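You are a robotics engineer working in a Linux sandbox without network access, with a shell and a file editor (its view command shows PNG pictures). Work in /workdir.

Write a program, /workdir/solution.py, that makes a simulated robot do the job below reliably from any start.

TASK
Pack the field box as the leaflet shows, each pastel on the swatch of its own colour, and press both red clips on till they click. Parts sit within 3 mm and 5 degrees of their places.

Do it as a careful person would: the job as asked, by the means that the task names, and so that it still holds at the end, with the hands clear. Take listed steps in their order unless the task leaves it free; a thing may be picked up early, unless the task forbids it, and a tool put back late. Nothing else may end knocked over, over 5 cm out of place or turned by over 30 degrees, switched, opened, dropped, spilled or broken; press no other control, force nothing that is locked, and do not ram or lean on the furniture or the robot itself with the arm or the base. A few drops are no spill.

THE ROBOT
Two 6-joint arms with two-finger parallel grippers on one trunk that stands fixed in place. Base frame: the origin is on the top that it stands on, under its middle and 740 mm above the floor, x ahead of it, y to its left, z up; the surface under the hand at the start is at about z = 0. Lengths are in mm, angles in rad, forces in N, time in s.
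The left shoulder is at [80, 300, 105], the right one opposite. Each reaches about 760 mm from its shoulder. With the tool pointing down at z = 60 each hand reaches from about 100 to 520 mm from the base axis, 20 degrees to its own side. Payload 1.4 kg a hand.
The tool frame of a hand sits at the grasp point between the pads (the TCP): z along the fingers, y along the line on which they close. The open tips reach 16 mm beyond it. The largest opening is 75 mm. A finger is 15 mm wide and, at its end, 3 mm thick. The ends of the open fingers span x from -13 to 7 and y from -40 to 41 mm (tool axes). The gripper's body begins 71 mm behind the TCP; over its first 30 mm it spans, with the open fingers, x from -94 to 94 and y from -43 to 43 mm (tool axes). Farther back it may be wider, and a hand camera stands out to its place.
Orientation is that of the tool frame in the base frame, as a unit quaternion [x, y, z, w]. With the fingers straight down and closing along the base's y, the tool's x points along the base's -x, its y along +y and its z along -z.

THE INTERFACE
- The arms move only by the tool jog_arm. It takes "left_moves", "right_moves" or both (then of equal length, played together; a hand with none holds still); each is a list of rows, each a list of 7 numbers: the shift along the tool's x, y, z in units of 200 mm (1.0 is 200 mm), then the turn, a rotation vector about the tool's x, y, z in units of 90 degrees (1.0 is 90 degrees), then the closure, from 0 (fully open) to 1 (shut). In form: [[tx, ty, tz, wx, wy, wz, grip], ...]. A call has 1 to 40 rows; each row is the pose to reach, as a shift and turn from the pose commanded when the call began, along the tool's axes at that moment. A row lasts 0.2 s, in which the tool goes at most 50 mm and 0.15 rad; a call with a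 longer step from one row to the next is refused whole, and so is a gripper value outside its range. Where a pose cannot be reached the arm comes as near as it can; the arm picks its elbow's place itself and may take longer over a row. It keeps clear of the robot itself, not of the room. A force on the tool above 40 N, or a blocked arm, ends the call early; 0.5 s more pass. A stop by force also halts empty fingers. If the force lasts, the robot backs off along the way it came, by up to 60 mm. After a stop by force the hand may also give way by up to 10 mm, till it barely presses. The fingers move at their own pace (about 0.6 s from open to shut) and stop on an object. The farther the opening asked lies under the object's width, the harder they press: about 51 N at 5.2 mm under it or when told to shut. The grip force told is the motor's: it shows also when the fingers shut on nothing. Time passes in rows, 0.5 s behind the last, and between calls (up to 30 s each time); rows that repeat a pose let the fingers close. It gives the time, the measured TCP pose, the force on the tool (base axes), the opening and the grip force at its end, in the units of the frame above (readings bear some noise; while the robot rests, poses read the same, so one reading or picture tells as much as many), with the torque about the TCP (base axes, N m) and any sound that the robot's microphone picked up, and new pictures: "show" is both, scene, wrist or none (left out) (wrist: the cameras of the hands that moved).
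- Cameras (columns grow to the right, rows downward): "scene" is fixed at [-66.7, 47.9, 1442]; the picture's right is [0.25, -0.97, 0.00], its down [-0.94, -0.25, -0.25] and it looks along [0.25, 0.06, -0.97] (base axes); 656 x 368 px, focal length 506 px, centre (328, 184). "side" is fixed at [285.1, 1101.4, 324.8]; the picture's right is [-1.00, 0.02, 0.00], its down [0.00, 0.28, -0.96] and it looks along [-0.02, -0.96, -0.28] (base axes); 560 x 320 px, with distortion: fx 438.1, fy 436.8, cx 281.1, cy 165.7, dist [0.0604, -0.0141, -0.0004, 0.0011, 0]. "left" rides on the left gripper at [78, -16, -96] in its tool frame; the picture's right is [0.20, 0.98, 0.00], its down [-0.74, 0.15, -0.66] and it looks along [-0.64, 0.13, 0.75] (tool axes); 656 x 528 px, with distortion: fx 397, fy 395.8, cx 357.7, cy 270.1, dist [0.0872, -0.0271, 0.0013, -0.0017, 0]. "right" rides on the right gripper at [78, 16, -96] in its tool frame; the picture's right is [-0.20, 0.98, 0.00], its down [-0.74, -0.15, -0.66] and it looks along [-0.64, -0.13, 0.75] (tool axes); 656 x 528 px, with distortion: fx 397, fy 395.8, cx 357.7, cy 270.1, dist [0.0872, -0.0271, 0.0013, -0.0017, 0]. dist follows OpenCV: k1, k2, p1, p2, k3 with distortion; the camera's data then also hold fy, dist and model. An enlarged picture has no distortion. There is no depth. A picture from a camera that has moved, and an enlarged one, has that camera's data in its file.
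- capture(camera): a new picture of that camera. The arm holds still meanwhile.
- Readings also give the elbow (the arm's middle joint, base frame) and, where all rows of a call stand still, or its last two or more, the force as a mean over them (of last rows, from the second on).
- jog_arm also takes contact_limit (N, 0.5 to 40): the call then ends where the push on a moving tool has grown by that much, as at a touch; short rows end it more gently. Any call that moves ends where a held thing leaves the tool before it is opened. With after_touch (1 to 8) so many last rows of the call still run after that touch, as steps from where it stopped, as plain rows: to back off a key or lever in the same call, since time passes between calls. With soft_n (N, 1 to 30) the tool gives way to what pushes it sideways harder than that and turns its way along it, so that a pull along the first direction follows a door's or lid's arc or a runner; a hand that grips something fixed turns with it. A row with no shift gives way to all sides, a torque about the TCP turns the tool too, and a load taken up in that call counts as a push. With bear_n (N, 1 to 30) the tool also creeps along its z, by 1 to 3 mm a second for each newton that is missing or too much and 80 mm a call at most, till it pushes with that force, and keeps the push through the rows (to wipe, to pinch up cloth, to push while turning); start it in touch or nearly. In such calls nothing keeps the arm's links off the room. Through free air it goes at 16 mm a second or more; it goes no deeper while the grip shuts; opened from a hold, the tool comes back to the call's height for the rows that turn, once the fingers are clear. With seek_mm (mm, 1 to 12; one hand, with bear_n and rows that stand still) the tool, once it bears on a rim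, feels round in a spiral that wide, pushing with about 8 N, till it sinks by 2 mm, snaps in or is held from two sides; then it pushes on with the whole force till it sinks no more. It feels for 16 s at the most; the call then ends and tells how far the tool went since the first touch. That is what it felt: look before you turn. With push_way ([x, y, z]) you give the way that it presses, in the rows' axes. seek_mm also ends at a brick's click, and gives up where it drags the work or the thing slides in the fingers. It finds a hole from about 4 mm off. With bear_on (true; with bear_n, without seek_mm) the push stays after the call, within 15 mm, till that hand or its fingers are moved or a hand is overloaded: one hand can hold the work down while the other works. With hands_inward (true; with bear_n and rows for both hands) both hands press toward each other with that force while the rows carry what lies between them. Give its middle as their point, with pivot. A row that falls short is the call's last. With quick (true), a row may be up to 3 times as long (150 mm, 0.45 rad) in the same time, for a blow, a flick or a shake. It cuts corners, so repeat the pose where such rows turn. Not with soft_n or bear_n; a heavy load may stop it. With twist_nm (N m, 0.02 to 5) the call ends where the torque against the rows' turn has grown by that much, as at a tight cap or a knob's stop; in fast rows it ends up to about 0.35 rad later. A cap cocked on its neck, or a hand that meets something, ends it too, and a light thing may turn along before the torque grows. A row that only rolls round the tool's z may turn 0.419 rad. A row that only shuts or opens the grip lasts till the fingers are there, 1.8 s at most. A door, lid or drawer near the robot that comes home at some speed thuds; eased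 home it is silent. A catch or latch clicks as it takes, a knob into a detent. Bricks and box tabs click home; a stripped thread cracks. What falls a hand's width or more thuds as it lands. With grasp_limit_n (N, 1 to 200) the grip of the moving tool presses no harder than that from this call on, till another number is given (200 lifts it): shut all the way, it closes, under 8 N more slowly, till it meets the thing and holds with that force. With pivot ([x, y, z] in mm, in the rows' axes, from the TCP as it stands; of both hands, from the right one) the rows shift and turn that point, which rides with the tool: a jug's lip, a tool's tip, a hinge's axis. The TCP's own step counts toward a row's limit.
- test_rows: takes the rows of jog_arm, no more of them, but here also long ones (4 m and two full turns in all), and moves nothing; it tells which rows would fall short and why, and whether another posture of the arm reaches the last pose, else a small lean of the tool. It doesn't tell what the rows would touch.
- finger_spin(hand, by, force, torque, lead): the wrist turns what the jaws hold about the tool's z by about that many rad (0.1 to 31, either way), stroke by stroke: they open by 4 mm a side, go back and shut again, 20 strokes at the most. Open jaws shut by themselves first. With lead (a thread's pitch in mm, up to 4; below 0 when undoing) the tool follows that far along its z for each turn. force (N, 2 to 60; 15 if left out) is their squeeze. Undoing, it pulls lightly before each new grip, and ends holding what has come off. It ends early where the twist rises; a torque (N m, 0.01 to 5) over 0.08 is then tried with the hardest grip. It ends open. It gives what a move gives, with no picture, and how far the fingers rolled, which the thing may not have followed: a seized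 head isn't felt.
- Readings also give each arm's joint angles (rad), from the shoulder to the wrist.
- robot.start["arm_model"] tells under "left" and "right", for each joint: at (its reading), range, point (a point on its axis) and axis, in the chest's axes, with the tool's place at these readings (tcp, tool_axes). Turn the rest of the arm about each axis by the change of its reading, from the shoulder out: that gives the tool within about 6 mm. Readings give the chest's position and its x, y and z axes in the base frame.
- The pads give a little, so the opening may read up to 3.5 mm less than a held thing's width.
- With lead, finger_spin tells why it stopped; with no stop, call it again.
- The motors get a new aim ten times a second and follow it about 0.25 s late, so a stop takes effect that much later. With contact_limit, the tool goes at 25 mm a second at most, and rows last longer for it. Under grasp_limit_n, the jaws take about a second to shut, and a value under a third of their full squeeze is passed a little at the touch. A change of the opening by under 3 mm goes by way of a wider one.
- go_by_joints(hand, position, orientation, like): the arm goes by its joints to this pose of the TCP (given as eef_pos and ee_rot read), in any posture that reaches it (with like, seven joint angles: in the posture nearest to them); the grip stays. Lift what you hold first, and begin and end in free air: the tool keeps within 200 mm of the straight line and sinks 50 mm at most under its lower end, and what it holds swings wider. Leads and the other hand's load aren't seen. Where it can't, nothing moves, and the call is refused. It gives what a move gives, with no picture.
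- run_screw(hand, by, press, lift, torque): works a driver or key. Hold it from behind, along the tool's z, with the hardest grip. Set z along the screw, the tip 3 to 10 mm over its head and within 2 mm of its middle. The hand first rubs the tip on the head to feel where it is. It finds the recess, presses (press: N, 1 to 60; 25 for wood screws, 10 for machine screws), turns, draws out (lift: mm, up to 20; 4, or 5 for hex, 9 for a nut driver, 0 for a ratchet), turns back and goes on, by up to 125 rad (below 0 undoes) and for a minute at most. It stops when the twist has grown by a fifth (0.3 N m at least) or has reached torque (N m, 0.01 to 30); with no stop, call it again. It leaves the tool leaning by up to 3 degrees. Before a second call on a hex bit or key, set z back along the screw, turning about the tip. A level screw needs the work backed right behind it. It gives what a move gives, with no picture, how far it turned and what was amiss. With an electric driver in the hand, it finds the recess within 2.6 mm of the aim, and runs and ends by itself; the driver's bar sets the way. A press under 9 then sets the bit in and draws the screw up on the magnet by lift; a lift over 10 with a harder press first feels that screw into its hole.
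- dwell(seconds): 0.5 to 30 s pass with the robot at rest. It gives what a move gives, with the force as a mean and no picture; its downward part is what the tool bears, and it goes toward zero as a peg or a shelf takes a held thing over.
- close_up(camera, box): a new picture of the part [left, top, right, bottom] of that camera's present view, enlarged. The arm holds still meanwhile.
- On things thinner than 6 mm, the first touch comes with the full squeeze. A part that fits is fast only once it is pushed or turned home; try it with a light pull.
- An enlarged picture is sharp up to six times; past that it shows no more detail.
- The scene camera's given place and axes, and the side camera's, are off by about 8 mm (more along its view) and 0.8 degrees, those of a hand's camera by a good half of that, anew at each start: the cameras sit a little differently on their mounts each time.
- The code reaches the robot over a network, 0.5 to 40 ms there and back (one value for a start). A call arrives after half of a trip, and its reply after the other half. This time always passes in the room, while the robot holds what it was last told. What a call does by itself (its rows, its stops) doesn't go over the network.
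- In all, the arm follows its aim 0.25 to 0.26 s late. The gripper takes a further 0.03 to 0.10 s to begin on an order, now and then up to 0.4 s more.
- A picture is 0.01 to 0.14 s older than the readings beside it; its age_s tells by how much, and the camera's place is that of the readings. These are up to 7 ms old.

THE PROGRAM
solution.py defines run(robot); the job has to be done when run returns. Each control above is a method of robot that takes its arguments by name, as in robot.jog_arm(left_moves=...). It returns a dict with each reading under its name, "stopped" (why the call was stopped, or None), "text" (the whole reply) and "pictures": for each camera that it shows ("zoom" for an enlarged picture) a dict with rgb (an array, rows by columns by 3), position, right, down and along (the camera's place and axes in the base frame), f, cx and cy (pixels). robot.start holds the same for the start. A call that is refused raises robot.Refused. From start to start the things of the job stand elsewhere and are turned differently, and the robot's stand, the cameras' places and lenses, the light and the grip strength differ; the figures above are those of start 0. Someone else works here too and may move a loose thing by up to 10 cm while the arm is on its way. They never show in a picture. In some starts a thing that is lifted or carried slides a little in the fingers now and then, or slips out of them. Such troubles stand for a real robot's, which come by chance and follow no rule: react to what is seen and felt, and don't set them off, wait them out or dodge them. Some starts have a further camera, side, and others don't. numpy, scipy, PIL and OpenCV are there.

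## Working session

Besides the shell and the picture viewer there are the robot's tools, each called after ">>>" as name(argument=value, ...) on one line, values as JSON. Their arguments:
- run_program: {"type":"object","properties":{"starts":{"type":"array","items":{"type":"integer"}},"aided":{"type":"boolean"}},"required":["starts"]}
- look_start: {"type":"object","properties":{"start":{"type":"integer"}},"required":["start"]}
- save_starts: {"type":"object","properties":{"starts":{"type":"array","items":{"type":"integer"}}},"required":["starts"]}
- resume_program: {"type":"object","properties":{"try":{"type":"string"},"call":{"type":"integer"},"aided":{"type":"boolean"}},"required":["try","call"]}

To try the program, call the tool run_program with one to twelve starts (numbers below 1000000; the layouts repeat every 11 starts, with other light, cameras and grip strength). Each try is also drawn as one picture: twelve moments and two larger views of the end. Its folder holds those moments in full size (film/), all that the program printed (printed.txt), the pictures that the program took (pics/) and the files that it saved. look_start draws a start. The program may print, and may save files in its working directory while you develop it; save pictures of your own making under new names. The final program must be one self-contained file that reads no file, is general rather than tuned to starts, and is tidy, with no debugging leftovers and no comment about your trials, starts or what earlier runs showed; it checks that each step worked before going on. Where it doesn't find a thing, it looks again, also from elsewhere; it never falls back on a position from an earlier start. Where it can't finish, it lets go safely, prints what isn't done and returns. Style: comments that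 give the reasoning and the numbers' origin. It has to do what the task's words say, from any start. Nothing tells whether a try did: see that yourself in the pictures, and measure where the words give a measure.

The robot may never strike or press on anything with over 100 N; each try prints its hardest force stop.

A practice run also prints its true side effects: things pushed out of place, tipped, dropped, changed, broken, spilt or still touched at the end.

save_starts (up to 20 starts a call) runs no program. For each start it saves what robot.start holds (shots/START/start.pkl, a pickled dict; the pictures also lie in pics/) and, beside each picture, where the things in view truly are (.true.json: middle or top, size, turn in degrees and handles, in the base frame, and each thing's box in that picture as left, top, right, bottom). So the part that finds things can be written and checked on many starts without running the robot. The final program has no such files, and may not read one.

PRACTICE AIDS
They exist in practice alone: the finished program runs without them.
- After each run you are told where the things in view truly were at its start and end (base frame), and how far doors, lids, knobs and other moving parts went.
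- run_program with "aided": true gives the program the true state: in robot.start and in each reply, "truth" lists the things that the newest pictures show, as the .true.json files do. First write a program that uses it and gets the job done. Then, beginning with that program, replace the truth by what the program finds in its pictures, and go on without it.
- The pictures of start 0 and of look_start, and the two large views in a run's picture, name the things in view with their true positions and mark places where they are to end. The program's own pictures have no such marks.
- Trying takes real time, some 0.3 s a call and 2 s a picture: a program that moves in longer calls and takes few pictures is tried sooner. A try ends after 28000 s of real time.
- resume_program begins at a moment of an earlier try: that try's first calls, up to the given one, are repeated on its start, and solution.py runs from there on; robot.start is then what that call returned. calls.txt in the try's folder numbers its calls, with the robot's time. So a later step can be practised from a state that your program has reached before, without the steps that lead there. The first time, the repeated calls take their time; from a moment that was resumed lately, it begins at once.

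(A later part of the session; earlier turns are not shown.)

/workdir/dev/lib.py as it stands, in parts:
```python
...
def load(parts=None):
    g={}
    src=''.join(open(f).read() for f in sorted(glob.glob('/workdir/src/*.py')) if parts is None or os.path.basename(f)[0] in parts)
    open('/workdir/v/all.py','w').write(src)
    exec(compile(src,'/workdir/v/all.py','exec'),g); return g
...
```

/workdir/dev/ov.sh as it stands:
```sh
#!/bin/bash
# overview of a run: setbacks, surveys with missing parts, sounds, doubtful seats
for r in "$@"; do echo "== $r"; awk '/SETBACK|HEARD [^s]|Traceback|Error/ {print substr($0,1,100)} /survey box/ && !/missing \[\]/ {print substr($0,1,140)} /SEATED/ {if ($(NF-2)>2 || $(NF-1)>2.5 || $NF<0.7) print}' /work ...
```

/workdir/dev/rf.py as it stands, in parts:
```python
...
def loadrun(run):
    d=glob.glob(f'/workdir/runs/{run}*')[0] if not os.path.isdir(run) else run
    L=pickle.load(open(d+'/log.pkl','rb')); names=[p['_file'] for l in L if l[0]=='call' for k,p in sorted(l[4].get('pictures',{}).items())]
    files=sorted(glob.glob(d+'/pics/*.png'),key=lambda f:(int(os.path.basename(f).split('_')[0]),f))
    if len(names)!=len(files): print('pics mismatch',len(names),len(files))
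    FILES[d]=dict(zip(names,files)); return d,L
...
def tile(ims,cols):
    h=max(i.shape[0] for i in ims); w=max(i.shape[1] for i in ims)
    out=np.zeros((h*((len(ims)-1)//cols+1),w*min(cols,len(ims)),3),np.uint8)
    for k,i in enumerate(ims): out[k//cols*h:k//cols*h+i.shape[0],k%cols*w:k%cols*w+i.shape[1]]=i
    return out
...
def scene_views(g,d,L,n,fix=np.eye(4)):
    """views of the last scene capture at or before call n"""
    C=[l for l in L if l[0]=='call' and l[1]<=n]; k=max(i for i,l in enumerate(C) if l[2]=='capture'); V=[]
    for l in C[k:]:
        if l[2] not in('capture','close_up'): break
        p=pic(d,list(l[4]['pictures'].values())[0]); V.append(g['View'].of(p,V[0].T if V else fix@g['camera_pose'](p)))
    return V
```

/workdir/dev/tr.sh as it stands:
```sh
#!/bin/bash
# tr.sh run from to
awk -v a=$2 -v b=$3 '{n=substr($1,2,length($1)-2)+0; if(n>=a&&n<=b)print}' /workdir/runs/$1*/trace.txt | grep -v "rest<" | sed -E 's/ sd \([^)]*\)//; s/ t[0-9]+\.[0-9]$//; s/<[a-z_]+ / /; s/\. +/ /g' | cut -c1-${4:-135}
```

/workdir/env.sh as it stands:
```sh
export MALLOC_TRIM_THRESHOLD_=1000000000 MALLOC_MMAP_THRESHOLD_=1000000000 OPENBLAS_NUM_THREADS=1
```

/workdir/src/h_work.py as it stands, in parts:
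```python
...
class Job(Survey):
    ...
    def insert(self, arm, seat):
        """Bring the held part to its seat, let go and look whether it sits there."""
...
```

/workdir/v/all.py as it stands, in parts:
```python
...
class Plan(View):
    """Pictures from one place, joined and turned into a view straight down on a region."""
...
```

```bash
cd /workdir; dev/ov.sh 015_start1 015_start2 015_start3 015_start4; ls runs/015_start2 runs/015_start2/film
```

```text
== 015_start1
[11] survey box [297.7 186.3  20.8] -90.3 missing ['divider 1', 'divider 2', 'pink pastel', 'red pastel', 'orange pastel', 'yellow pastel', 
[65] SEATED pink pastel 0.6 4.2 0.88
[74] SETBACK no arm gets at the orange pastel
[85] SETBACK no arm gets at the orange pastel
[90] SETBACK the right arm was stopped: stopped in row 15 (right hand): the force on the tool passed
[90] SETBACK no arm gets at the orange pastel
[95] SETBACK the right arm was stopped: stopped in row 6 (right hand): the arm was blocked (forearm 
[161] SETBACK the right arm fell short of its aim
[174] SETBACK the brown pastel is not where it was
[180] SETBACK the right arm was stopped: stopped in row 15 (right hand): the arm was blocked (forear
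[180] SETBACK the brown pastel is not in sight
[185] SETBACK the right arm was stopped: stopped in row 6 (right hand): the arm was blocked (forearm
[207] SETBACK no arm gets at the orange pastel
[219] SETBACK no arm gets at the orange pastel
[224] SETBACK the right arm was stopped: stopped in row 14 (right hand): the force on the tool passe
[224] SETBACK no arm gets at the orange pastel
[229] SETBACK the right arm was stopped: stopped in row 6 (right hand): the arm was blocked (forearm
[231] SETBACK the right arm fell short of its aim
[249] SETBACK the brown pastel is not in the fingers as it should be
[261] SETBACK the brown pastel is not in the fingers as it should be
[266] SETBACK the right arm was stopped: stopped in row 15 (right hand): the arm was blocked (hand o
[276] SEATED brown pastel 1.5 4.1 0.69
== 015_start2
[13] survey box [249.8  93.3  12.9] -5.0 missing ['divider 1', 'divider 2', 'pink pastel', 'red pastel', 'orange pastel', 'yellow pastel', '
[39] survey box [237.  102.1  11.4] 174.9 missing ['teal pastel']
[84] SEATED red pastel 2.5 3.3 0.34
[84] SETBACK the red pastel does not sit right
[98] survey box [236.8 101.8  11.3] 174.9 missing ['teal pastel']
[100] SETBACK the red pastel is not where it was
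[107] SETBACK the right arm was stopped: stopped in row 15 (right hand): the arm was blocked (forear
[107] SETBACK the red pastel is not in sight
[112] SETBACK the right arm was stopped: stopped in row 6 (right hand): the arm was blocked (forearm
[114] SETBACK the right arm fell short of its aim
[127] survey box [236.9 101.8  11.2] 174.9 missing ['red pastel', 'teal pastel']
[146] SETBACK the yellow pastel is not where it was
[159] survey box [236.9 101.8  11. ] 175.0 missing ['red pastel', 'teal pastel']
[162] SETBACK the yellow pastel is not where it was
[169] SETBACK the right arm was stopped: stopped in row 16 (right hand): the arm was blocked (forear
[169] SETBACK the yellow pastel is not in sight
[174] SETBACK the right arm was stopped: stopped in row 6 (right hand): the arm was blocked (forearm
[176] SETBACK the right arm fell short of its aim
[188] survey box [237.  101.7  10.8] 175.0 missing ['red pastel', 'teal pastel']
[209] SETBACK the teal pastel is not in sight
[222] survey box [237.  101.9  10.7] 175.1 missing ['red pastel', 'teal pastel']
[222] SETBACK the teal pastel is not in sight
[227] SETBACK the right arm was stopped: stopped in row 17 (right hand): the arm was blocked (forear
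[227] SETBACK the teal pastel is not in sight
[232] SETBACK the right arm was stopped: stopped in row 6 (right hand): the arm was blocked (forearm
[246] SETBACK the right arm fell short of its aim
[259] survey box [236.9 101.6  10.6] 175.1 missing ['red pastel', 'teal pastel']
[281] SEATED brown pastel 2.1 3.6 0.73
[306] SETBACK the red pastel is not in sight
[319] survey box [236.9 101.8  10.5] 175.0 missing ['red pastel', 'teal pastel']
[319] SETBACK the red pastel is not in sight
[324] SETBACK the right arm was stopped: stopped in row 17 (right hand): the arm was blocked (forear
[324] SETBACK the red pastel is not in sight
[329] SETBACK the right arm was stopped: stopped in row 6 (right hand): the arm was blocked (forearm
[332] SETBACK the yellow pastel is not where it was
[346] survey box [236.9 101.8  10.4] 175.0 missing ['red pastel', 'teal pastel']
[349] SETBACK the yellow pastel is not where it was
[356] SETBACK the right arm was stopped: stopped in row 17 (right hand): the arm was blocked (forear
[356] SETBACK the yellow pastel is not in sight
[361] SETBACK the right arm was stopped: stopped in row 6 (right hand): the arm was blocked (forearm
[361] SETBACK the teal pastel is not in sight
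[373] survey box [236.9 101.8  10.3] 175.0 missing ['red pastel', 'teal pastel']
[373] SETBACK the teal pastel is not in sight
[378] SETBACK the right arm was stopped: stopped in row 17 (right hand): the arm was blocked (forear
[378] SETBACK the teal pastel is not in sight
[383] SETBACK the right arm was stopped: stopped in row 6 (right hand): the arm was blocked (forearm
== 015_start3
[11] survey box [280.1 201.6  -6.9] -90.3 missing ['divider 1', 'divider 2', 'pink pastel', 'red pastel', 'orange pastel', 'yellow pastel', 
[51] SETBACK the fingers missed the divider 2
[69] SETBACK the fingers missed the divider 2
[78] SETBACK the right arm was stopped: stopped in row 15 (right hand): the force on the tool passed
[87] SETBACK the left arm fell short of its aim
[102] SETBACK the right arm was stopped: stopped in row 6 (right hand): the arm was blocked (forearm
[115] SETBACK the right arm fell short of its aim
[211] SETBACK the fingers missed the teal pastel
[226] SETBACK the teal pastel is not where it was
[233] SETBACK the right arm was stopped: stopped in row 16 (right hand): the force on the tool passe
[233] SETBACK the teal pastel is not in sight
[238] SETBACK the right arm was stopped: stopped in row 6 (right hand): the arm was blocked (forearm
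[261] SEATED black pastel 1.6 4.4 0.64
[262] SETBACK the left arm fell short of its aim
[283] SETBACK the brown pastel is not in the fingers as it should be
[299] SETBACK the right arm was stopped: stopped in row 16 (right hand): the force on the tool passe
[310] SEATED brown pastel 1.8 3.3 0.67
[324] SETBACK the right arm fell short of its aim
[353] SETBACK the white pastel does not go in
[370] SETBACK the right arm was stopped: stopped in row 15 (right hand): the force on the tool passe
[383] SETBACK the left arm fell short of its aim
[398] SETBACK the teal pastel is not where it was
[405] SETBACK the right arm was stopped: stopped in row 16 (right hand): the force on the tool passe
[405] SETBACK the teal pastel is not in sight
[410] SETBACK the right arm was stopped: stopped in row 6 (right hand): the arm was blocked (forearm
== 015_start4
[11] survey box [314.7 207.2   0.8] -90.3 missing ['divider 1', 'divider 2', 'pink pastel', 'red pastel', 'orange pastel', 'yellow pastel', 
[137] SETBACK the teal pastel is not where it was
[152] SETBACK the teal pastel is not where it was
[158] SETBACK the right arm was stopped: stopped in row 13 (right hand): the arm was blocked (forear
[158] SETBACK the teal pastel is not in sight
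[163] SETBACK the right arm was stopped: stopped in row 6 (right hand): the arm was blocked (forearm
[178] SETBACK the right arm fell short of its aim
[191] SETBACK the black pastel is not where it was
[197] SETBACK the right arm was stopped: stopped in row 7 (right hand): the force on the tool passed
[197] SETBACK the black pastel is not in sight
[202] SETBACK the right arm was stopped: stopped in row 6 (right hand): the arm was blocked (hand on
[235] SETBACK the right arm fell short of its aim
[283] SEATED black pastel 0.7 3.0 0.95
runs/015_start2:
calls.txt
film
film.png
log.pkl
pics
plan_013.jpg
plan_039.jpg
plan_098.jpg
plan_127.jpg
plan_159.jpg
plan_188.jpg
plan_222.jpg
plan_259.jpg
plan_319.jpg
plan_346.jpg
plan_373.jpg
printed.txt
solution.py
trace.txt

runs/015_start2/film:
00_0s.png
01_43s.png
02_91s.png
03_135s.png
04_197s.png
05_266s.png
06_401s.png
07_540s.png
08_653s.png
09_771s.png
10_828s.png
11_904s.png
```

View /workdir/runs/015_start2/film.png

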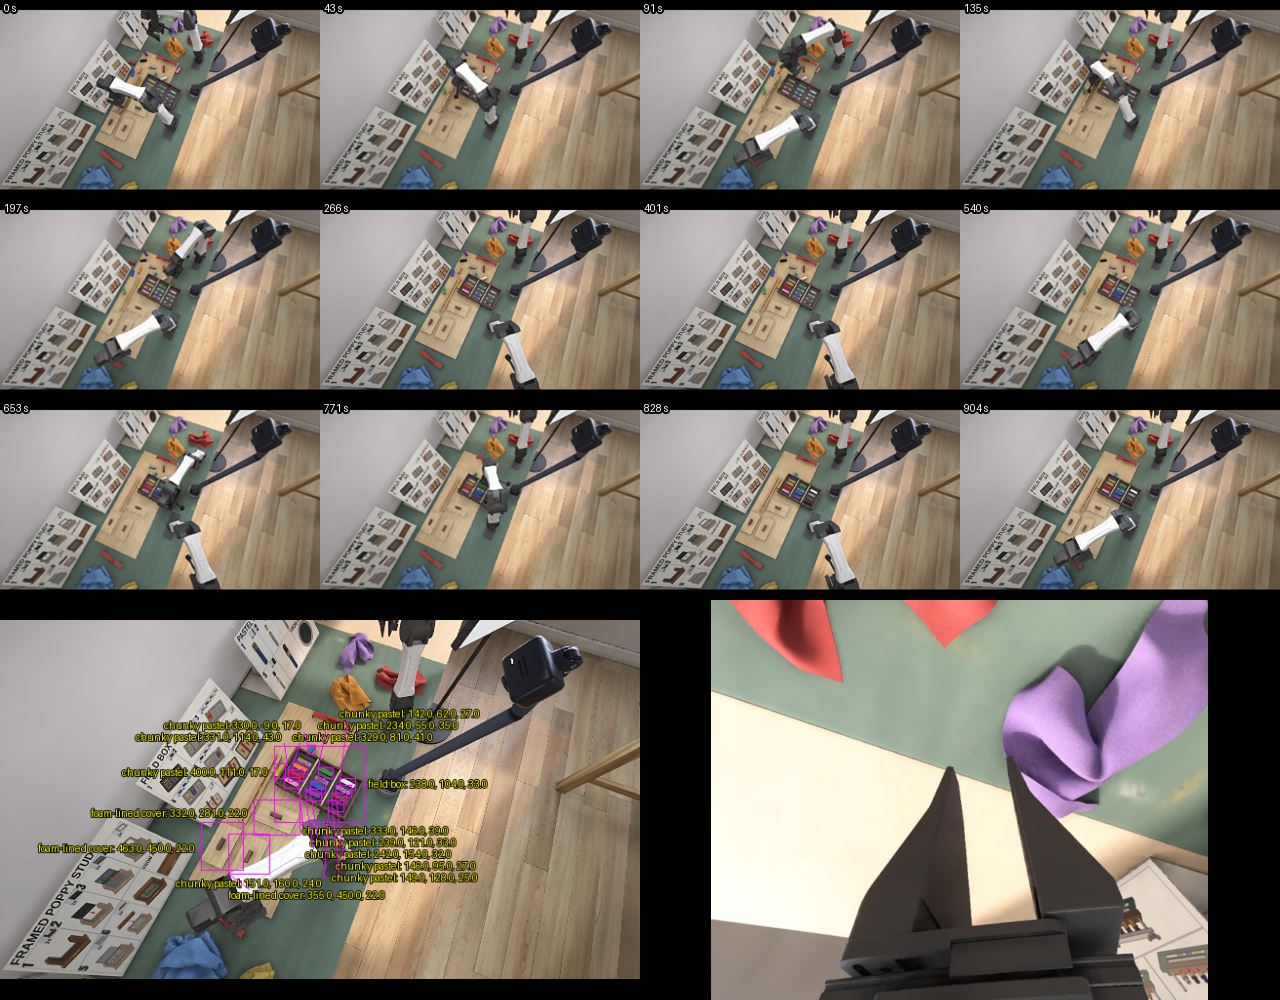

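```bash
cd /workdir; python3 -c "
import cv2,numpy as np
a=cv2.imread('runs/015_start2/plan_039.jpg'); b=cv2.imread('runs/015_start1/plan_035.jpg'); print(a.shape,b.shape)
a=cv2.resize(a[100:560,150:800],None,fx=1.5,fy=1.5,interpolation=cv2.INTER_CUBIC); b=cv2.resize(b[0:460,200:850],None,fx=1.5,fy=1.5,interpolation=cv2.INTER_CUBIC)
cv2.imwrite('v/a.jpg',np.hstack([a,b]))
"; dev/tr.sh 015_start2 39 84 150 | head -90
```

```text
(608, 1024, 3) (608, 1024, 3)
[39] survey box [237 102.1  11.4] 174.9 missing ['teal pastel']
[39] PACK divider 1
[39] CHOOSE divider 1 left at [436 109 8.] side 0 pitch 0 cost 0.0 open 20 room 14.3
[41] l pick n36 at [434 132 101.] err (0.2 -1.5 -0.3 | -0.2 -0.1 -0.0) F [ 0 -1 0.] w19.6 t130 
[41]   fit sight sup 0.90 n99 d (-0.8 0.2 -3.2 | 0.3 -0.5 0.1)
[42] l pick n10 at [434 135 56.] err (0.0 -0.1 -1.2 | 0.3 0.1 -0.0) F [ 0 -1 1.] w19.6 t132 
[42]   fit sight sup 0.72 n104 d (0.5 0.0 -0.3 | 0.3 -0.1 -0.2)
[43] l pick n12 at [434 135 35.] err (0.1 0.2 0.2 | -0.1 0.0 -0.1) F [ 0 0 -1.] w19.6 t135 
[44] l grip n2 at [433 135 36.] err (-1.2 0.1 0.6 | -0.2 0.1 -0.0) F [-1 1 0.] w5.1 t137 
[45] l insert n14 at [278 125 116.] err (-2.0 -0.5 -0.2 | -0.0 0.5 0.5) F [ 1 -0 0.] w5.1 t140 
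[45]   fit see_load sup 1.00 n60 d (-1.4 -0.2 -1.1 | -0.0 0.2 0.2)
[45]   fit see_box sup 0.85 n1385 d (0.6 -0.6 -0.5 | 0.5 -0.5 0.2)
[46] l lower n10 at [279 125 89.] err (-0.7 -0.5 0.3 | -0.0 -0.2 0.1) F [-1 0 -0.] w5.1 t144 
[46]   fit see_load sup 1.00 n60 d (-0.1 -0.0 -0.0 | -0.1 0.1 -0.0)
[46]   fit see_box sup 0.85 n1223 d (-0.8 0.1 -0.5 | 0.5 -0.4 0.1)
[47] l lower n16 at [283 124 55.] err (-0.2 0.1 3.4 | 0.0 0.2 -0.1) F [ 0 -1 2.] w5.1 t148 
[47]   fit see_load sup 0.81 n60 d (0.0 -0.2 -0.1 | -0.5 0.0 0.1)
[47]   fit see_box sup 0.78 n970 d (0.2 -0.3 -1.1 | 0.4 -0.3 -0.0)
[48] l grip n2 at [283 124 55.] err (0.2 -0.2 3.1 | -0.0 0.2 -0.1) F [ 0 -0 0.] w14.3 t150 
[49] l insert n3 at [284 124 74.] err (0.5 0.3 -2.1 | 0.2 0.4 -0.1) F [ 0 -1 -1.] w14.3 t151 
[49]   fit see_box sup 0.84 n1142 d (-0.3 -0.0 -0.9 | 0.5 -0.4 0.1)
[49]   fit insert sup 0.94 n51 d (0.1 0.0 -0.1 | -0.1 0.2 0.1)
[49] SEATED divider 1 0.2 0.2 0.94
[49] PACK divider 2
[49] CHOOSE divider 2 left at [436 284 8.] side 0 pitch 0 cost 0.0 open 20 room 19.4
[50] l pick n11 at [433 311 101.] err (-1.5 2.9 0.8 | -0.2 -0.4 -0.1) F [-2 -0 0.] w20.2 t154 
[50]   fit sight sup 0.95 n123 d (-3.0 2.2 -1.8 | 1.0 -1.0 -0.5)
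[51] l pick n10 at [436 313 59.] err (-0.4 0.5 -0.3 | -0.0 0.0 0.1) F [-1 -0 -1.] w20.2 t156 
[51]   fit sight sup 0.78 n106 d (0.5 -0.3 0.2 | 0.1 -0.0 -0.1)
[52] l pick n12 at [436 311 38.] err (-0.0 -0.9 0.4 | -0.0 0.2 -0.0) F [-2 0 -0.] w20.2 t159 
[53] l grip n2 at [436 311 38.] err (-0.6 -0.1 0.2 | -0.0 -0.0 -0.0) F [-1 0 0.] w5.3 t161 
[54] l insert n16 at [191 136 114.] err (1.4 1.3 -2.9 | 0.0 0.1 0.1) F [ 0 -1 -0.] w5.3 t165 
[54]   fit see_load sup 1.00 n60 d (-1.3 -0.2 -1.6 | 0.1 -0.5 0.2)
[54]   fit see_box sup 0.82 n1560 d (1.3 0.4 0.1 | 0.2 -0.5 -0.2)
[55] l lower n11 at [189 134 82.] err (0.3 1.4 -2.3 | 0.1 0.1 0.1) F [ 0 -0 0.] w5.3 t168 
[55]   fit see_load sup 0.99 n60 d (0.1 -0.1 -0.1 | -0.1 0.0 -0.1)
[55]   fit see_box sup 0.86 n1276 d (-0.5 -0.5 0.0 | 0.3 -0.5 0.2)
[56] l lower n9 at [190 134 85.] err (0.9 0.7 0.5 | 0.1 -0.1 -0.3) F [ 1 -0 0.] w5.3 t171 
[56]   fit see_load sup 1.00 n60 d (0.0 -0.0 -0.1 | 0.0 -0.0 -0.1)
[56]   fit see_box sup 0.85 n1320 d (0.1 -0.1 0.0 | 0.3 -0.5 -0.0)
[57] l lower n16 at [190 131 51.] err (-0.8 -0.7 3.6 | -0.3 -0.2 0.2) F [-0 2 2.] w5.3 t175 
[57]   fit see_load sup 0.81 n61 d (0.4 0.6 0.0 | 1.5 -0.2 -0.4)
[57]   fit see_box sup 0.78 n1084 d (-0.1 -0.0 -0.1 | -0.0 -0.2 0.2)
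[58] l grip n2 at [191 130 50.] err (-0.3 -1.6 3.0 | -0.5 -0.3 0.2) F [-1 1 0.] w14.3 t177 
[59] l insert n2 at [190 132 71.] err (-0.9 -0.5 -0.7 | -0.1 -0.1 0.2) F [0 0 0.] w14.3 t178 
[59]   fit see_box sup 0.83 n1236 d (0.4 0.3 0.1 | 0.2 -0.5 -0.1)
[59]   fit insert sup 0.96 n52 d (0.3 -0.0 0.2 | -0.1 0.6 0.3)
[59] SEATED divider 2 0.5 1.0 0.96
[59] PACK pink pastel
[59] CHOOSE pink pastel right at [ 174 -131 3.] side 180 pitch 10 cost 0.7 open 31 room 16.6
[63] r pick n25 at [ 174 -130 100.] err (0.2 0.4 -0.1 | 0.3 0.1 -0.3) F [-0 1 0.] w31.5 t191 
[63]   fit sight sup 0.97 n75 d (7.0 0.4 -2.9 | 1.7 0.4 -0.3)
[64] r pick n11 at [ 173 -137 39.] err (0.6 0.3 -0.5 | 0.1 0.1 -0.2) F [0 0 0.] w31.5 t194 
[64]   fit sight sup 0.98 n74 d (-0.1 -0.5 0.1 | -1.0 -0.1 0.3)
[65] r pick n11 at [ 172 -138 24.] err (-0.6 -0.8 0.0 | -0.0 -0.1 0.2) F [ 0 -1 -0.] w31.5 t197 
[66] r grip n2 at [ 172 -138 24.] err (-0.2 -0.2 -0.2 | -0.1 0.0 0.0) F [-0 0 -0.] w16.1 t199 
[68] r insert n25 at [332 153 112.] err (2.4 7.8 1.8 | 1.7 -0.6 -0.2) F [-1 -2 -2.] w16.1 t206 
[68]   fit see_load sup 0.94 n34 d (-0.5 -0.2 -0.6 | -0.3 -0.1 -0.3)
[68]   fit see_box sup 0.78 n880 d (-1.6 1.2 -0.1 | 0.1 -0.4 0.0)
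[69] r lower n12 at [331 144 60.] err (-0.8 -0.0 -4.7 | -0.4 0.3 -0.0) F [-0 -0 -2.] w16.1 t210 
[69]   fit see_load sup 0.88 n34 d (-0.1 -0.0 -0.1 | -0.2 0.0 0.1)
[69]   fit see_box sup 0.85 n609 d (0.8 -0.2 -1.3 | 0.2 0.0 0.2)
[70] r lower n9 at [332 144 66.] err (1.5 -0.0 2.5 | 0.2 -0.1 -0.1) F [-1 -1 -1.] w16.1 t212 
[70]   fit see_load sup 0.90 n33 d (0.0 -0.1 -0.1 | -0.3 0.0 0.0)
[70]   fit see_box sup 0.82 n641 d (-0.4 0.3 -1.5 | 0.2 -0.1 -0.2)
[71] r lower n10 at [332 144 52.] err (-0.5 0.6 2.0 | 0.1 -0.2 -0.1) F [-1 -5 -0.] w16.1 t215 
[71]   fit see_load sup 0.82 n33 d (0.3 -0.1 0.2 | -0.4 -0.2 -0.1)
[71]   fit see_box sup 0.80 n571 d (0.8 -0.1 -1.1 | 0.3 -0.4 0.0)
[72] r grip n2 at [332 145 53.] err (-0.1 1.7 2.6 | 0.4 -0.3 0.0) F [0 1 1.] w25.4 t216 
[73] r insert n3 at [330 144 79.] err (-1.6 0.7 3.5 | 0.5 -0.3 0.1) F [-1 -2 0.] w25.4 t218 
[73]   fit see_box sup 0.76 n743 d (1.1 -0.1 -1.1 | 0.2 -0.1 0.0)
[73]   fit insert sup 0.77 n60 d (-0.1 0.2 0.7 | 0.8 0.2 -0.5)
[73] SEATED pink pastel 0.5 0.9 0.77
[73] PACK red pastel
[73] CHOOSE red pastel right at [549 -52 2.] side 0 pitch -20 cost 11.5 open 37 room 8.5
[75] r pick n32 at [532 -54 106.] err (-0.9 -1.1 2.5 | 0.3 -0.7 0.2) F [-1 -1 0.] w36.5 t228 
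[75]   fit sight sup 0.96 n75 d (0.5 -1.3 -7.2 | -0.6 0.6 -0.2)
[76] r pick n11 at [534 -52 37.] err (-0.0 1.3 3.6 | 0.3 -0.5 0.1) F [-2 -2 -0.] w36.5 t231 
[76]   fit sight sup 0.98 n72 d (-0.3 -0.3 -1.6 | 0.1 -0.2 0.1)
[77] r pick n11 at [533 -55 16.] err (0.0 -1.3 0.0 | -0.0 0.2 0.0) F [-2 0 -0.] w36.5 t234 
[78] r grip n2 at [533 -54 15.] err (-0.3 0.8 -0.4 | 0.0 -0.0 0.1) F [0 0 0.] w16.1 t236 
[79] r insert n19 at [307 117 105.] err (-3.4 4.2 -3.0 | 0.1 0.1 0.0) F [-2 -4 -3.] w16.1 t241 
[79]   fit see_load sup 0.81 n26 d (1.0 0.1 1.3 | -0.4 -1.0 0.1)
[79]   fit see_box sup 0.78 n823 d (-1.2 0.1 -1.6 | 0.1 -0.1 -0.2)
[80] r lower n12 at [311 112 61.] err (-0.6 0.9 0.3 | -0.2 0.1 -0.2) F [-0 -2 -1.] w16.1 t244 
[80]   fit see_load sup 0.92 n25 d (-0.3 -0.1 0.2 | 0.0 -0.5 -0.4)
[80]   fit see_box sup 0.71 n685 d (3.7 -1.9 1.3 | -0.2 -0.5 0.3)
[81] r lower n9 at [308 113 60.] err (-0.3 -0.7 -2.7 | -0.4 0.3 0.1) F [ 1 -0 -1.] w16.1 t247 
[81]   fit see_load sup 0.71 n25 d (0.1 0.1 0.2 | -0.0 -0.2 -0.2)
[81]   fit see_box sup 0.70 n687 d (0.4 -0.2 0.9 | -0.2 -0.5 -0.0)
```

View /workdir/v/a.jpg

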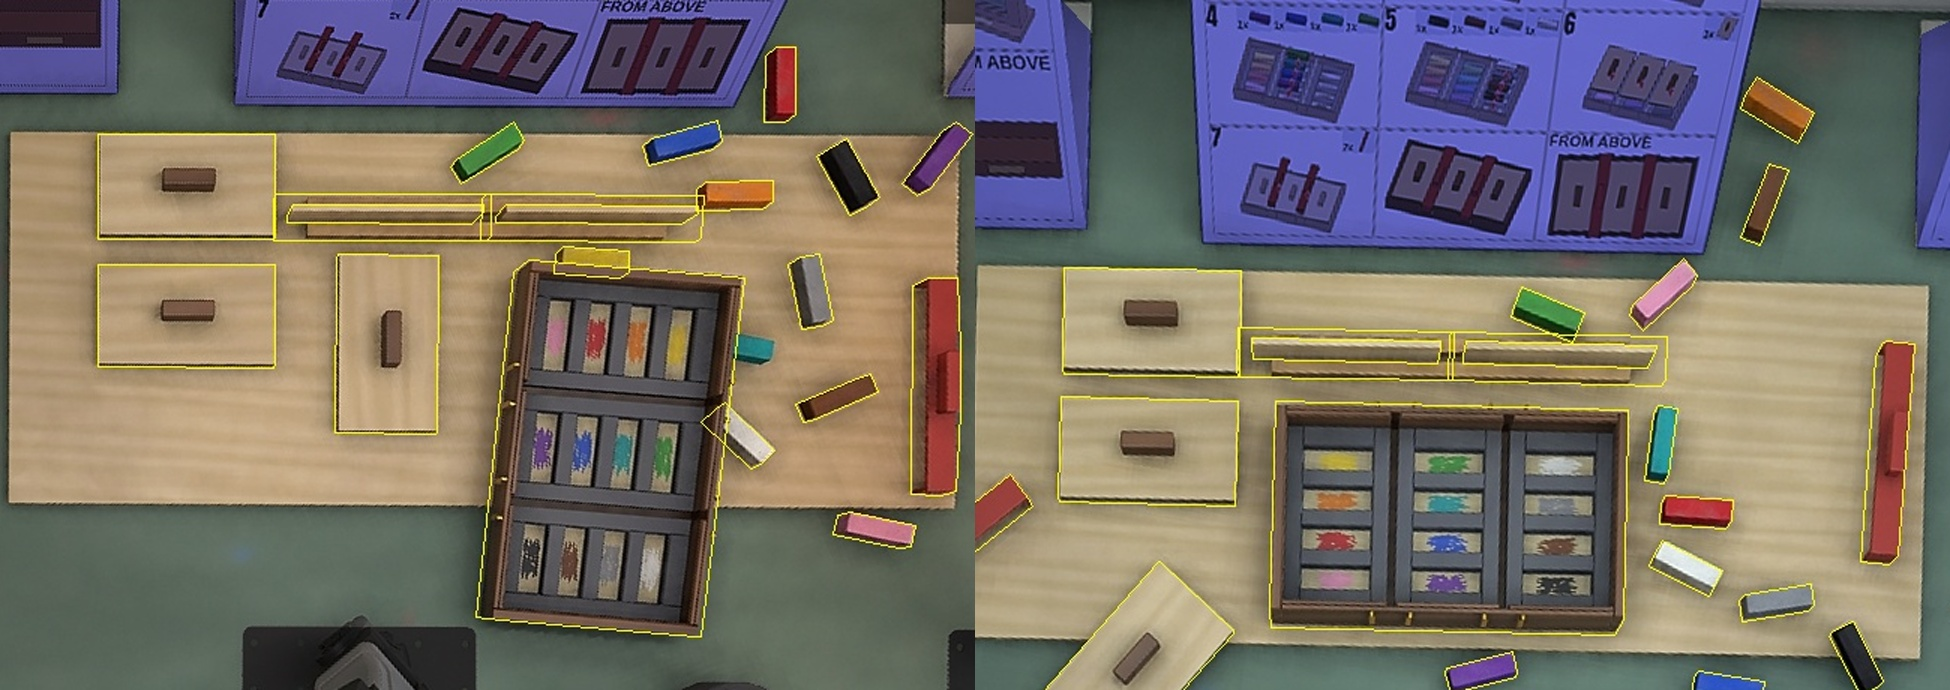

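```bash
cd /workdir; ls runs/009_start11 | head -20; python3 - <<'E'
import json,glob
for n in range(11):
    f=glob.glob(f'shots/{n}/pics/*scene.true.json')[0]; t=json.load(open(f))['things']
    if n==2: print(t[0]); print(t[1])
    o=[]
    for x in t:
        p=x.get('middle') or x.get('top'); o.append('%s(%d,%d,%d)'%(x['name'].split()[-1][:2],*p))
    print(n,' '.join(o))
E
```

```text
calls.txt
film
film.png
log.pkl
pics
printed.txt
solution.pyTraceback (most recent call last):
  File "<stdin>", line 7, in <module>
TypeError: Value after * must be an iterable, not NoneType
```

```bash
cd /workdir; python3 - <<'E'
import json,glob
t=json.load(open(glob.glob(f'shots/2/pics/*scene.true.json')[0]))['things']
print(t[0]); print(t[1])
E
cat dev/lib.py; head -30 dev/t24.py; ls v | head -50
```

```text
{'name': 'field box', 'centre': [239.0, 104.0, 33.0], 'size': [288.0, 176.0, 40.0], 'yaw': 176.0, 'tilt': 5, 'foot_top_z': [-2.0, 67.0], 'box': [286, 129, 373, 207]}
{'name': 'chunky pastel', 'centre': [400.0, 111.0, 17.0], 'size': [56.0, 17.0, 17.0], 'yaw': -94.0, 'tilt': 0, 'foot_top_z': [8.0, 25.0], 'box': [283, 147, 292, 158]}
import glob,pickle,json,time,sys,os
def load(parts=None):
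    g={}
    src=''.join(open(f).read() for f in sorted(glob.glob('/workdir/src/*.py')) if parts is None or os.path.basename(f)[0] in parts)
    open('/workdir/v/all.py','w').write(src)
    exec(compile(src,'/workdir/v/all.py','exec'),g); return g
import numpy as np, cv2
np.set_printoptions(precision=2,suppress=True,linewidth=170)
def show(g,view,fits,sc=2,img=None):
    if img is None: img=cv2.resize(view.image.clip(0,255).astype(np.uint8)[...,::-1],None,fx=sc,fy=sc,interpolation=cv2.INTER_CUBIC)
    for f in fits:
        for e in getattr(f,'sets',[]):
            if e.view is not view: continue
            uv=(view.project(g['apply'](f.T,e.points))+.5)*sc-.5
            ok=e.weight*(abs(e.misses(f.T))<0.5+0.7/e.scale)
            for u,o in zip(uv,ok): cv2.circle(img,(int(round(u[0])),int(round(u[1]))),1 if sc>1.5 else 0,(0,255,0) if o>.5 else (0,255,255) if o>0 else (255,0,255),-1)
    return img
from rf import *
g=load('abcde'); globals().update(g)
d,L=loadrun('010_start0'); rng=np.random.default_rng(1)
blocks=np.vstack([BOX]+[np.array([block((x-17,x+17),(y-6,y+6),(FLOOR,SWATCH+.05),0.8*np.array(c)+.2*np.array(PAPER),0)]) for (x,y),c in zip(POCKETS,PALETTE.values())])
seen=set()
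for l in L:
    if l[0]!='fit' or l[1] in seen: continue
    seen.add(l[1]); a=dict(l[3]); v=mkview(g,d,a); a['gain']=1.0; v1=mkview(g,d,a)
    B=pose((291,199,11))@turn(z=-90); t=time.time()
    T=match_box(v1,B,blocks,spread(25,25,15,3,3,3)); t=time.time()-t
    f=fit_blocks([v],BOX,T,spread(2,2,5,2,2,1),reach=5); print(l[1],'%.2f'%f.support,six(gap(B,f.T)),six(gap(T,f.T)),'t%.1f'%t,end=' ')
    for k in range(5):
        G=f.T@nudge(rng.normal(size=6)*spread(22,22,13,3,3,3))
        T=match_box(v1,G,blocks,spread(25,25,15,3,3,3)); h=fit_blocks([v],BOX,T,spread(2,2,5,2,2,1),reach=5); print('%.2f'%h.support,end=' ')
    print()
Tc8.pkl
Ts.pkl
Ts2.pkl
Ts3.pkl
Ts4.pkl
Ts5.pkl
Ts6.pkl
a.jpg
a.png
all.py
all0.png
all1.png
b.png
c0.png
c1.png
c3.png
c4.png
c5.png
cal.pkl
f.pkl
f0left.png
f0right.png
f13left.png
f13right.png
m.png
m2.png
p11.png
p12.png
p13.png
p14.png
p15.png
p16.png
p17.png
p18.png
p19.png
p20.png
p21.png
q11.png
q12.png
q13.png
q14.png
q15.png
q16.png
q17.png
q18.png
q19.png
q20.png
q21.png
r.png
r1.png
```

```bash
cd /workdir; . ./env.sh; cat > dev/t31.py <<'E'
from rf import *
g=load('abcd'); globals().update(g); ims=[]
for n in range(11,22):
    d,L=loadrun(f'009_start{n}'); V=scene_views(g,d,L,999); P=Plan(V,(40,-330),(720,620))
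    im=np.rot90(P.raw[...,::-1]).copy(); im=cv2.resize(im,None,fx=.66,fy=.66,interpolation=cv2.INTER_AREA); cv2.putText(im,str(n%11),(5,25),0,.9,(0,0,255),2); ims.append(im)
cv2.imwrite('/workdir/v/a.jpg',tile(ims,4),[1,92])
E
cd dev; python3 t31.py; cd ..; python3 - <<'E'
import json,glob
for n in range(11):
    t=json.load(open(glob.glob(f'shots/{n}/pics/*scene.true.json')[0]))['things']
    print(n,[(x['centre'],x['yaw'],x['tilt']) for x in t if 'box' in x['name']],[(x['name'][-6:],x['centre'],x['tilt']) for x in t if x['tilt']>0 and 'box' not in x['name']])
E
```

```text
0 [([297.0, 200.0, 28.0], -90.0, 0)] [('pastel', [529.0, -118.0, 13.0], 10), (' cover', [183.0, 495.0, 21.0], 5)]
1 [([297.0, 200.0, 28.0], -90.0, 0)] [('pastel', [194.0, -145.0, 16.0], 17), (' cover', [177.0, 455.0, 20.0], 5)]
2 [([239.0, 104.0, 33.0], 176.0, 5)] []
3 [([297.0, 200.0, 28.0], -90.0, 0)] [('pastel', [177.0, 10.0, 8.0], 90), ('pastel', [183.0, -86.0, 14.0], 11), (' cover', [176.0, 476.0, 20.0], 6)]
4 [([297.0, 200.0, 28.0], -90.0, 0)] [('pastel', [450.0, -220.0, 13.0], 10)]
5 [([297.0, 200.0, 28.0], -90.0, 0)] [('pastel', [529.0, -101.0, 13.0], 10), (' cover', [162.0, 469.0, 20.0], 4)]
6 [([297.0, 200.0, 28.0], -90.0, 0)] [(' cover', [190.0, 473.0, 21.0], 5)]
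7 [([297.0, 200.0, 28.0], -90.0, 0)] [(' cover', [168.0, 454.0, 19.0], 5)]
8 [([297.0, 200.0, 28.0], -90.0, 0)] []
9 [([297.0, 200.0, 28.0], -90.0, 0)] [('pastel', [521.0, -156.0, 14.0], 12), (' cover', [189.0, 494.0, 21.0], 5)]
10 [([297.0, 200.0, 28.0], -90.0, 0)] [('pastel', [177.0, -126.0, 13.0], 10), (' cover', [172.0, 488.0, 20.0], 5)]Traceback (most recent call last):
  File "/workdir/dev/t31.py", line 4, in <module>
    d,L=loadrun(f'009_start{n}'); V=scene_views(g,d,L,999); P=Plan(V,(40,-330),(720,620))
        ~~~~~~~^^^^^^^^^^^^^^^^^
  File "/workdir/dev/rf.py", line 5, in loadrun
    L=pickle.load(open(d+'/log.pkl','rb')); names=[p['_file'] for l in L if l[0]=='call' for k,p in sorted(l[4].get('pictures',{}).items())]
                                                                            ~^^^
KeyError: 0
```

View /workdir/v/a.jpg

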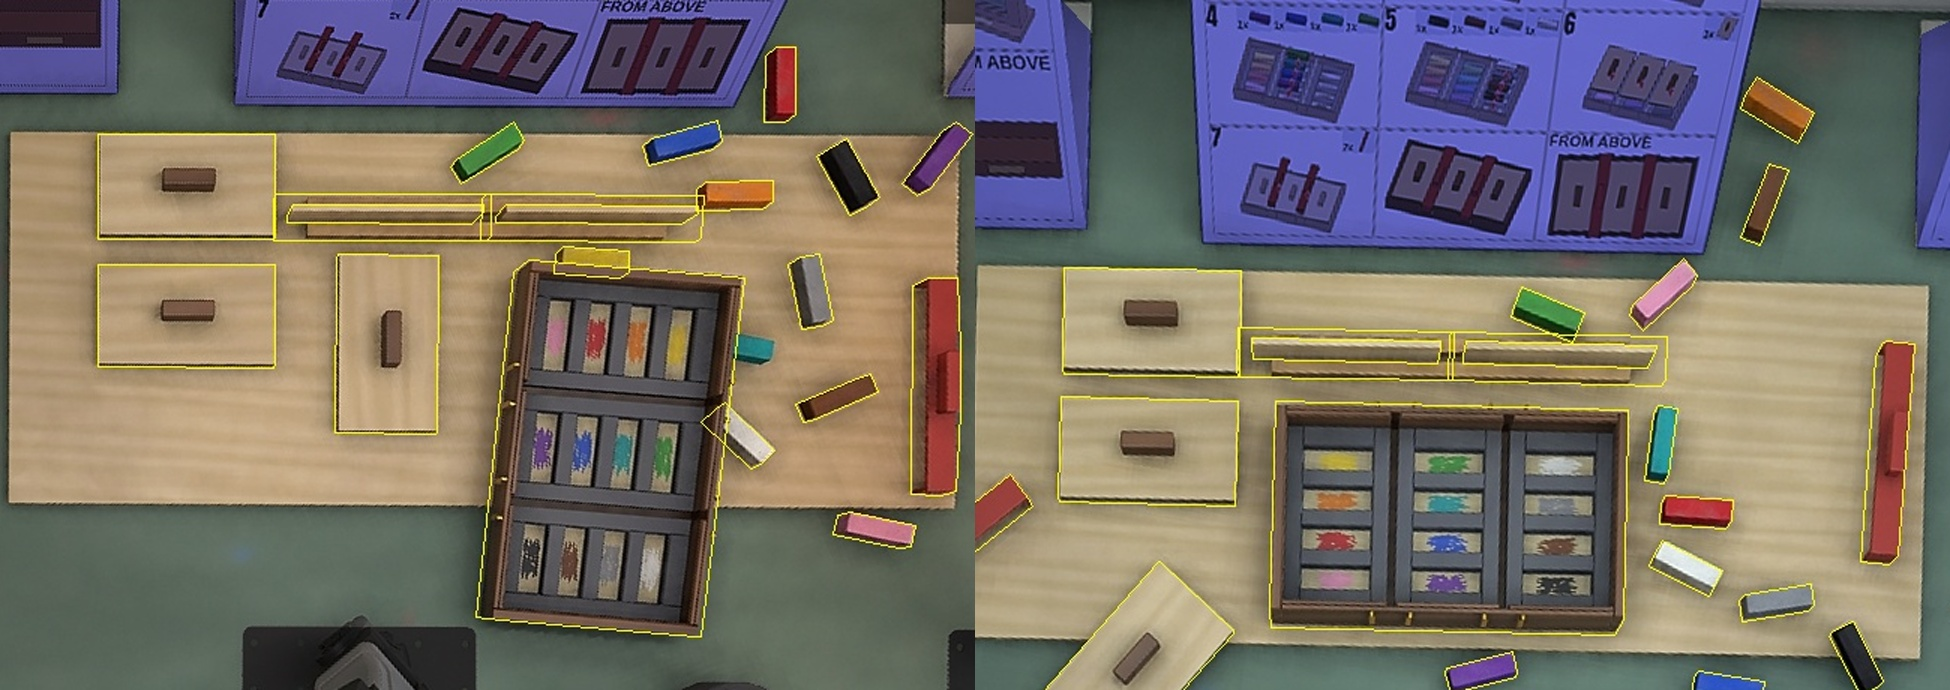

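```bash
cd /workdir; . ./env.sh; python3 - <<'E'
import cv2,numpy as np,sys
sys.path.insert(0,'dev')
ims=[]
for n in range(11,22):
    im=cv2.imread(f'v/q{n}.png'); 
    if n==11: print(im.shape)
    if im.shape[0]>im.shape[1]: im=np.rot90(im).copy()
    s=500/im.shape[1]; im=cv2.resize(im,None,fx=s,fy=s,interpolation=cv2.INTER_AREA); cv2.putText(im,str(n%11),(5,25),0,.9,(0,0,255),2); ims.append(im)
h=max(i.shape[0] for i in ims); out=np.zeros((h*3,2000,3),np.uint8)
for k,i in enumerate(ims): out[k//4*h:k//4*h+i.shape[0],k%4*500:k%4*500+i.shape[1]]=i
cv2.imwrite('v/a.jpg',out,[1,92])
E
grep -l "009_start" dev/*.py
```

```text
(608, 976, 3)
dev/t12.py
dev/t13.py
dev/t15.py
dev/t18.py
dev/t27.py
dev/t31.py
```

View /workdir/v/a.jpg

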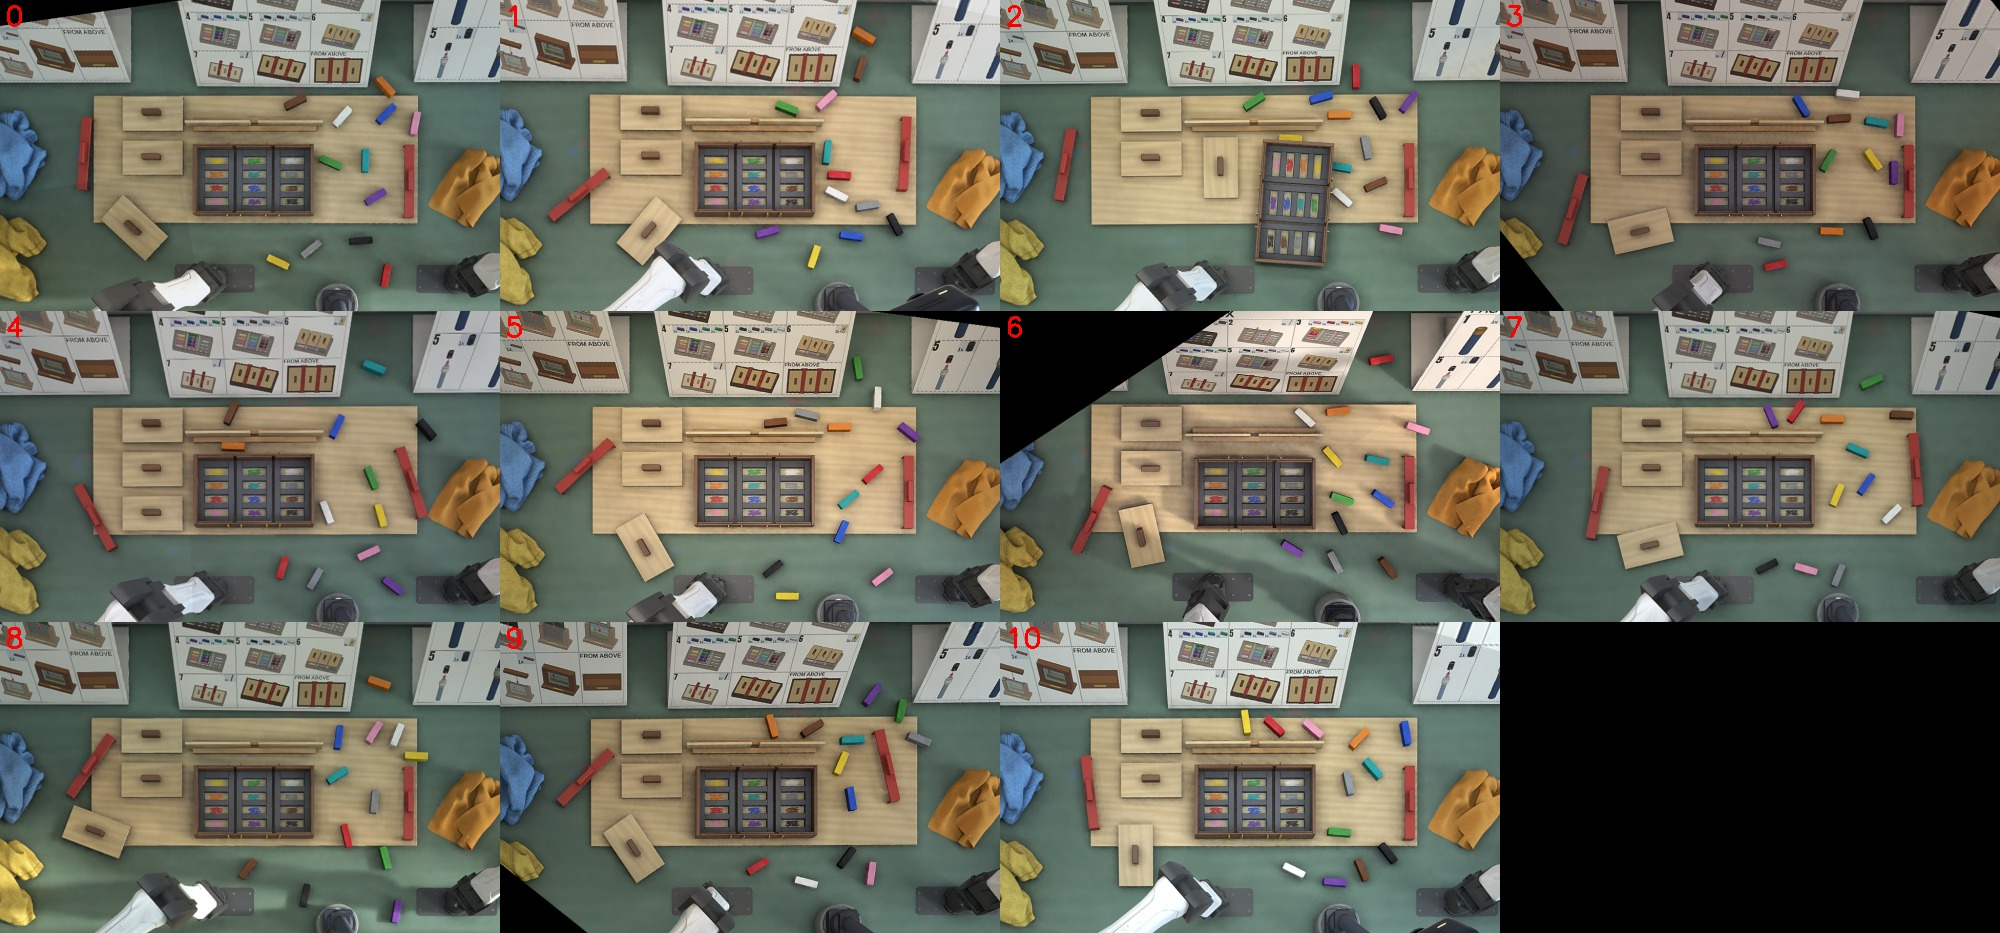

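```bash
cd /workdir; dev/tr.sh 015_start1 172 175 150;  dev/tr.sh 015_start1 242 262 150 | head -40; echo; dev/tr.sh 015_start4 133 152 150 | grep -v rest; grep -h CHOOSE runs/015_start4/trace.txt | grep teal
```

```text
[172] survey box [302.4 194.1   9.2] -91.5 missing []
[172] PACK brown pastel
[172] CHOOSE brown pastel right at [577 -73 0.] side 0 pitch -20 cost 9.1 open 37 room 9.5
[173] r pick n22 at [569 -76 89.] err (-2.8 -1.4 -2.3 | -0.2 0.1 0.3) F [-6 -3 -2.] w36.8 t470 
[173]   fit sight sup 0.95 n74 d (4.2 0.4 7.4 | -1.6 -1.1 -0.1)
[174] r pick n10 at [576 -75 47.] err (0.1 0.0 0.8 | 0.0 -0.1 -0.2) F [0 1 0.] w36.8 t473 
[174]   fit sight sup 0.03 n75 d (-0.6 -0.0 -0.9 | 0.0 -0.1 -0.0)
[174] SETBACK the brown pastel is not where it was
[175] l back_off n1 at [-146 543 174.] err (0.7 0.9 1.2 | -0.1 0.2 -0.1) F [-0 -1 0.] w25.5 t474 
[242] survey box [302.3 194.1   8.8] -91.6 missing []
[242] PACK brown pastel
[242] CHOOSE brown pastel right at [576 -75 0.] side 0 pitch -20 cost 8.2 open 34 room 2.7
[244] r pick n23 at [562 -70 97.] err (1.1 -0.8 7.5 | 0.4 -0.7 -0.1) F [-6 -2 -1.] w33.7 t618 
[244]   fit sight sup 1.00 n54 d (4.7 -0.9 2.7 | 1.3 -1.0 1.1)
[245] r pick n10 at [563 -72 38.] err (-1.6 0.0 -4.0 | -0.2 0.4 0.1) F [1 0 0.] w33.7 t621 
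[245]   fit sight sup 0.71 n75 d (-0.9 -3.3 -4.3 | -0.0 0.0 0.3)
[246] r pick n11 at [563 -75 23.] err (0.5 -0.2 1.4 | -0.1 -0.1 0.1) F [1 0 0.] w33.7 t624 
[247] r grip n2 at [564 -75 26.] err (0.5 0.2 3.0 | 0.1 -0.2 -0.1) F [ 0 -1 -1.] w16.7 t626 
[249] r insert n23 at [283 86 96.] err (-0.9 -1.4 1.3 | 0.4 -0.5 -0.1) F [-1 -2 -1.] w16.7 t634 
[249]   fit see_load sup 0.35 n22 d (2.6 -0.1 4.6 | -0.0 0.4 0.1)
[249] SETBACK the brown pastel is not in the fingers as it should be
[250] l back_off n1 at [-146 542 172.] err (0.0 -0.0 -0.0 | -0.0 -0.0 0.0) F [ 0 -0 1.] w25.2 t635 
[252] r grip n2 at [283 86 96.] err (-0.9 -1.4 1.3 | 0.4 -0.5 -0.1) F [-0 -2 -1.] w16.7 t636 
[253] r back_off n1 at [283 86 96.] err (-0.9 -1.4 1.3 | 0.4 -0.5 -0.1) F [-1 -1 -1.] w16.7 t637 
[261] r set_down n25 at [285 -0 93.] err (0.7 -0.5 -1.6 | -0.3 0.2 0.0) F [ 1 -1 -1.] w16.4 t658 
[261]   fit see_load sup 0.32 n21 d (3.1 -0.0 4.4 | -0.0 1.6 0.0)
[261] SETBACK the brown pastel is not in the fingers as it should be
[262] r set_down n14 at [286 1 36.] err (1.4 1.0 8.3 | 0.6 -0.8 -0.1) F [-1 -1 3.] w16.0 t662 

[136] r pick n22 at [ 598 -112 92.] err (4.8 -2.1 6.7 | 0.5 -1.3 -0.0) F [-5 -1 -2.] w34.4 t420 
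[136]   fit sight sup 0.99 n71 d (-2.5 11.9 4.0 | 1.6 0.7 -0.9)
[137] r pick n10 at [ 603 -113 39.] err (-1.3 -0.9 -3.5 | -0.1 0.4 -0.3) F [-0 -0 -1.] w34.4 t423 
[137]   fit sight sup 0.16 n71 d (-0.0 2.3 2.5 | -0.4 -0.1 0.1)
[137] SETBACK the teal pastel is not where it was
[138] l back_off n1 at [245 555 165.] err (1.6 0.1 -1.3 | 0.1 -0.1 -0.2) F [-0 -1 1.] w25.2 t424 
[140] r back_off n2 at [ 603 -114 83.] err (0.1 -0.2 -2.3 | -0.1 -0.0 0.1) F [-5 -1 -2.] w34.4 t426 
[149] survey box [298.5 199.7   3.2] -90.6 missing []
[149] PACK teal pastel
[149] CHOOSE teal pastel right at [600 -95 0.] side 180 pitch -30 cost 12.0 open 34 room 0.0
[151] r pick n22 at [ 592 -114 89.] err (-0.8 -3.2 3.9 | 0.1 -0.3 -0.1) F [-6 -2 -2.] w34.4 t459 
[151]   fit sight sup 1.00 n71 d (1.6 6.6 -2.5 | 0.7 -0.2 -1.2)
[152] r pick n11 at [ 597 -115 34.] err (-0.7 -0.8 -1.9 | -0.1 0.1 0.1) F [2 0 1.] w34.4 t462 
[152]   fit sight sup 0.19 n62 d (0.0 -1.0 -0.6 | 0.0 -0.1 0.3)
[152] SETBACK the teal pastel is not where it was
[132] CHOOSE teal pastel right at [600. -95.   0.] side 180 pitch -30 cost 12.0 open 34 room 0.0
[149] CHOOSE teal pastel right at [600. -95.   0.] side 180 pitch -30 cost 12.0 open 34 room 0.0
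[232] CHOOSE teal pastel right at [600. -95.   0.] side 180 pitch -30 cost 12.0 open 34 room 0.0
[247] CHOOSE teal pastel right at [600. -95.   0.] side 180 pitch -30 cost 12.0 open 34 room 0.0
[257] CHOOSE teal pastel left at [320.  20.   8.] side 180 pitch 0 cost 0.0 open 31 room 11.6
```

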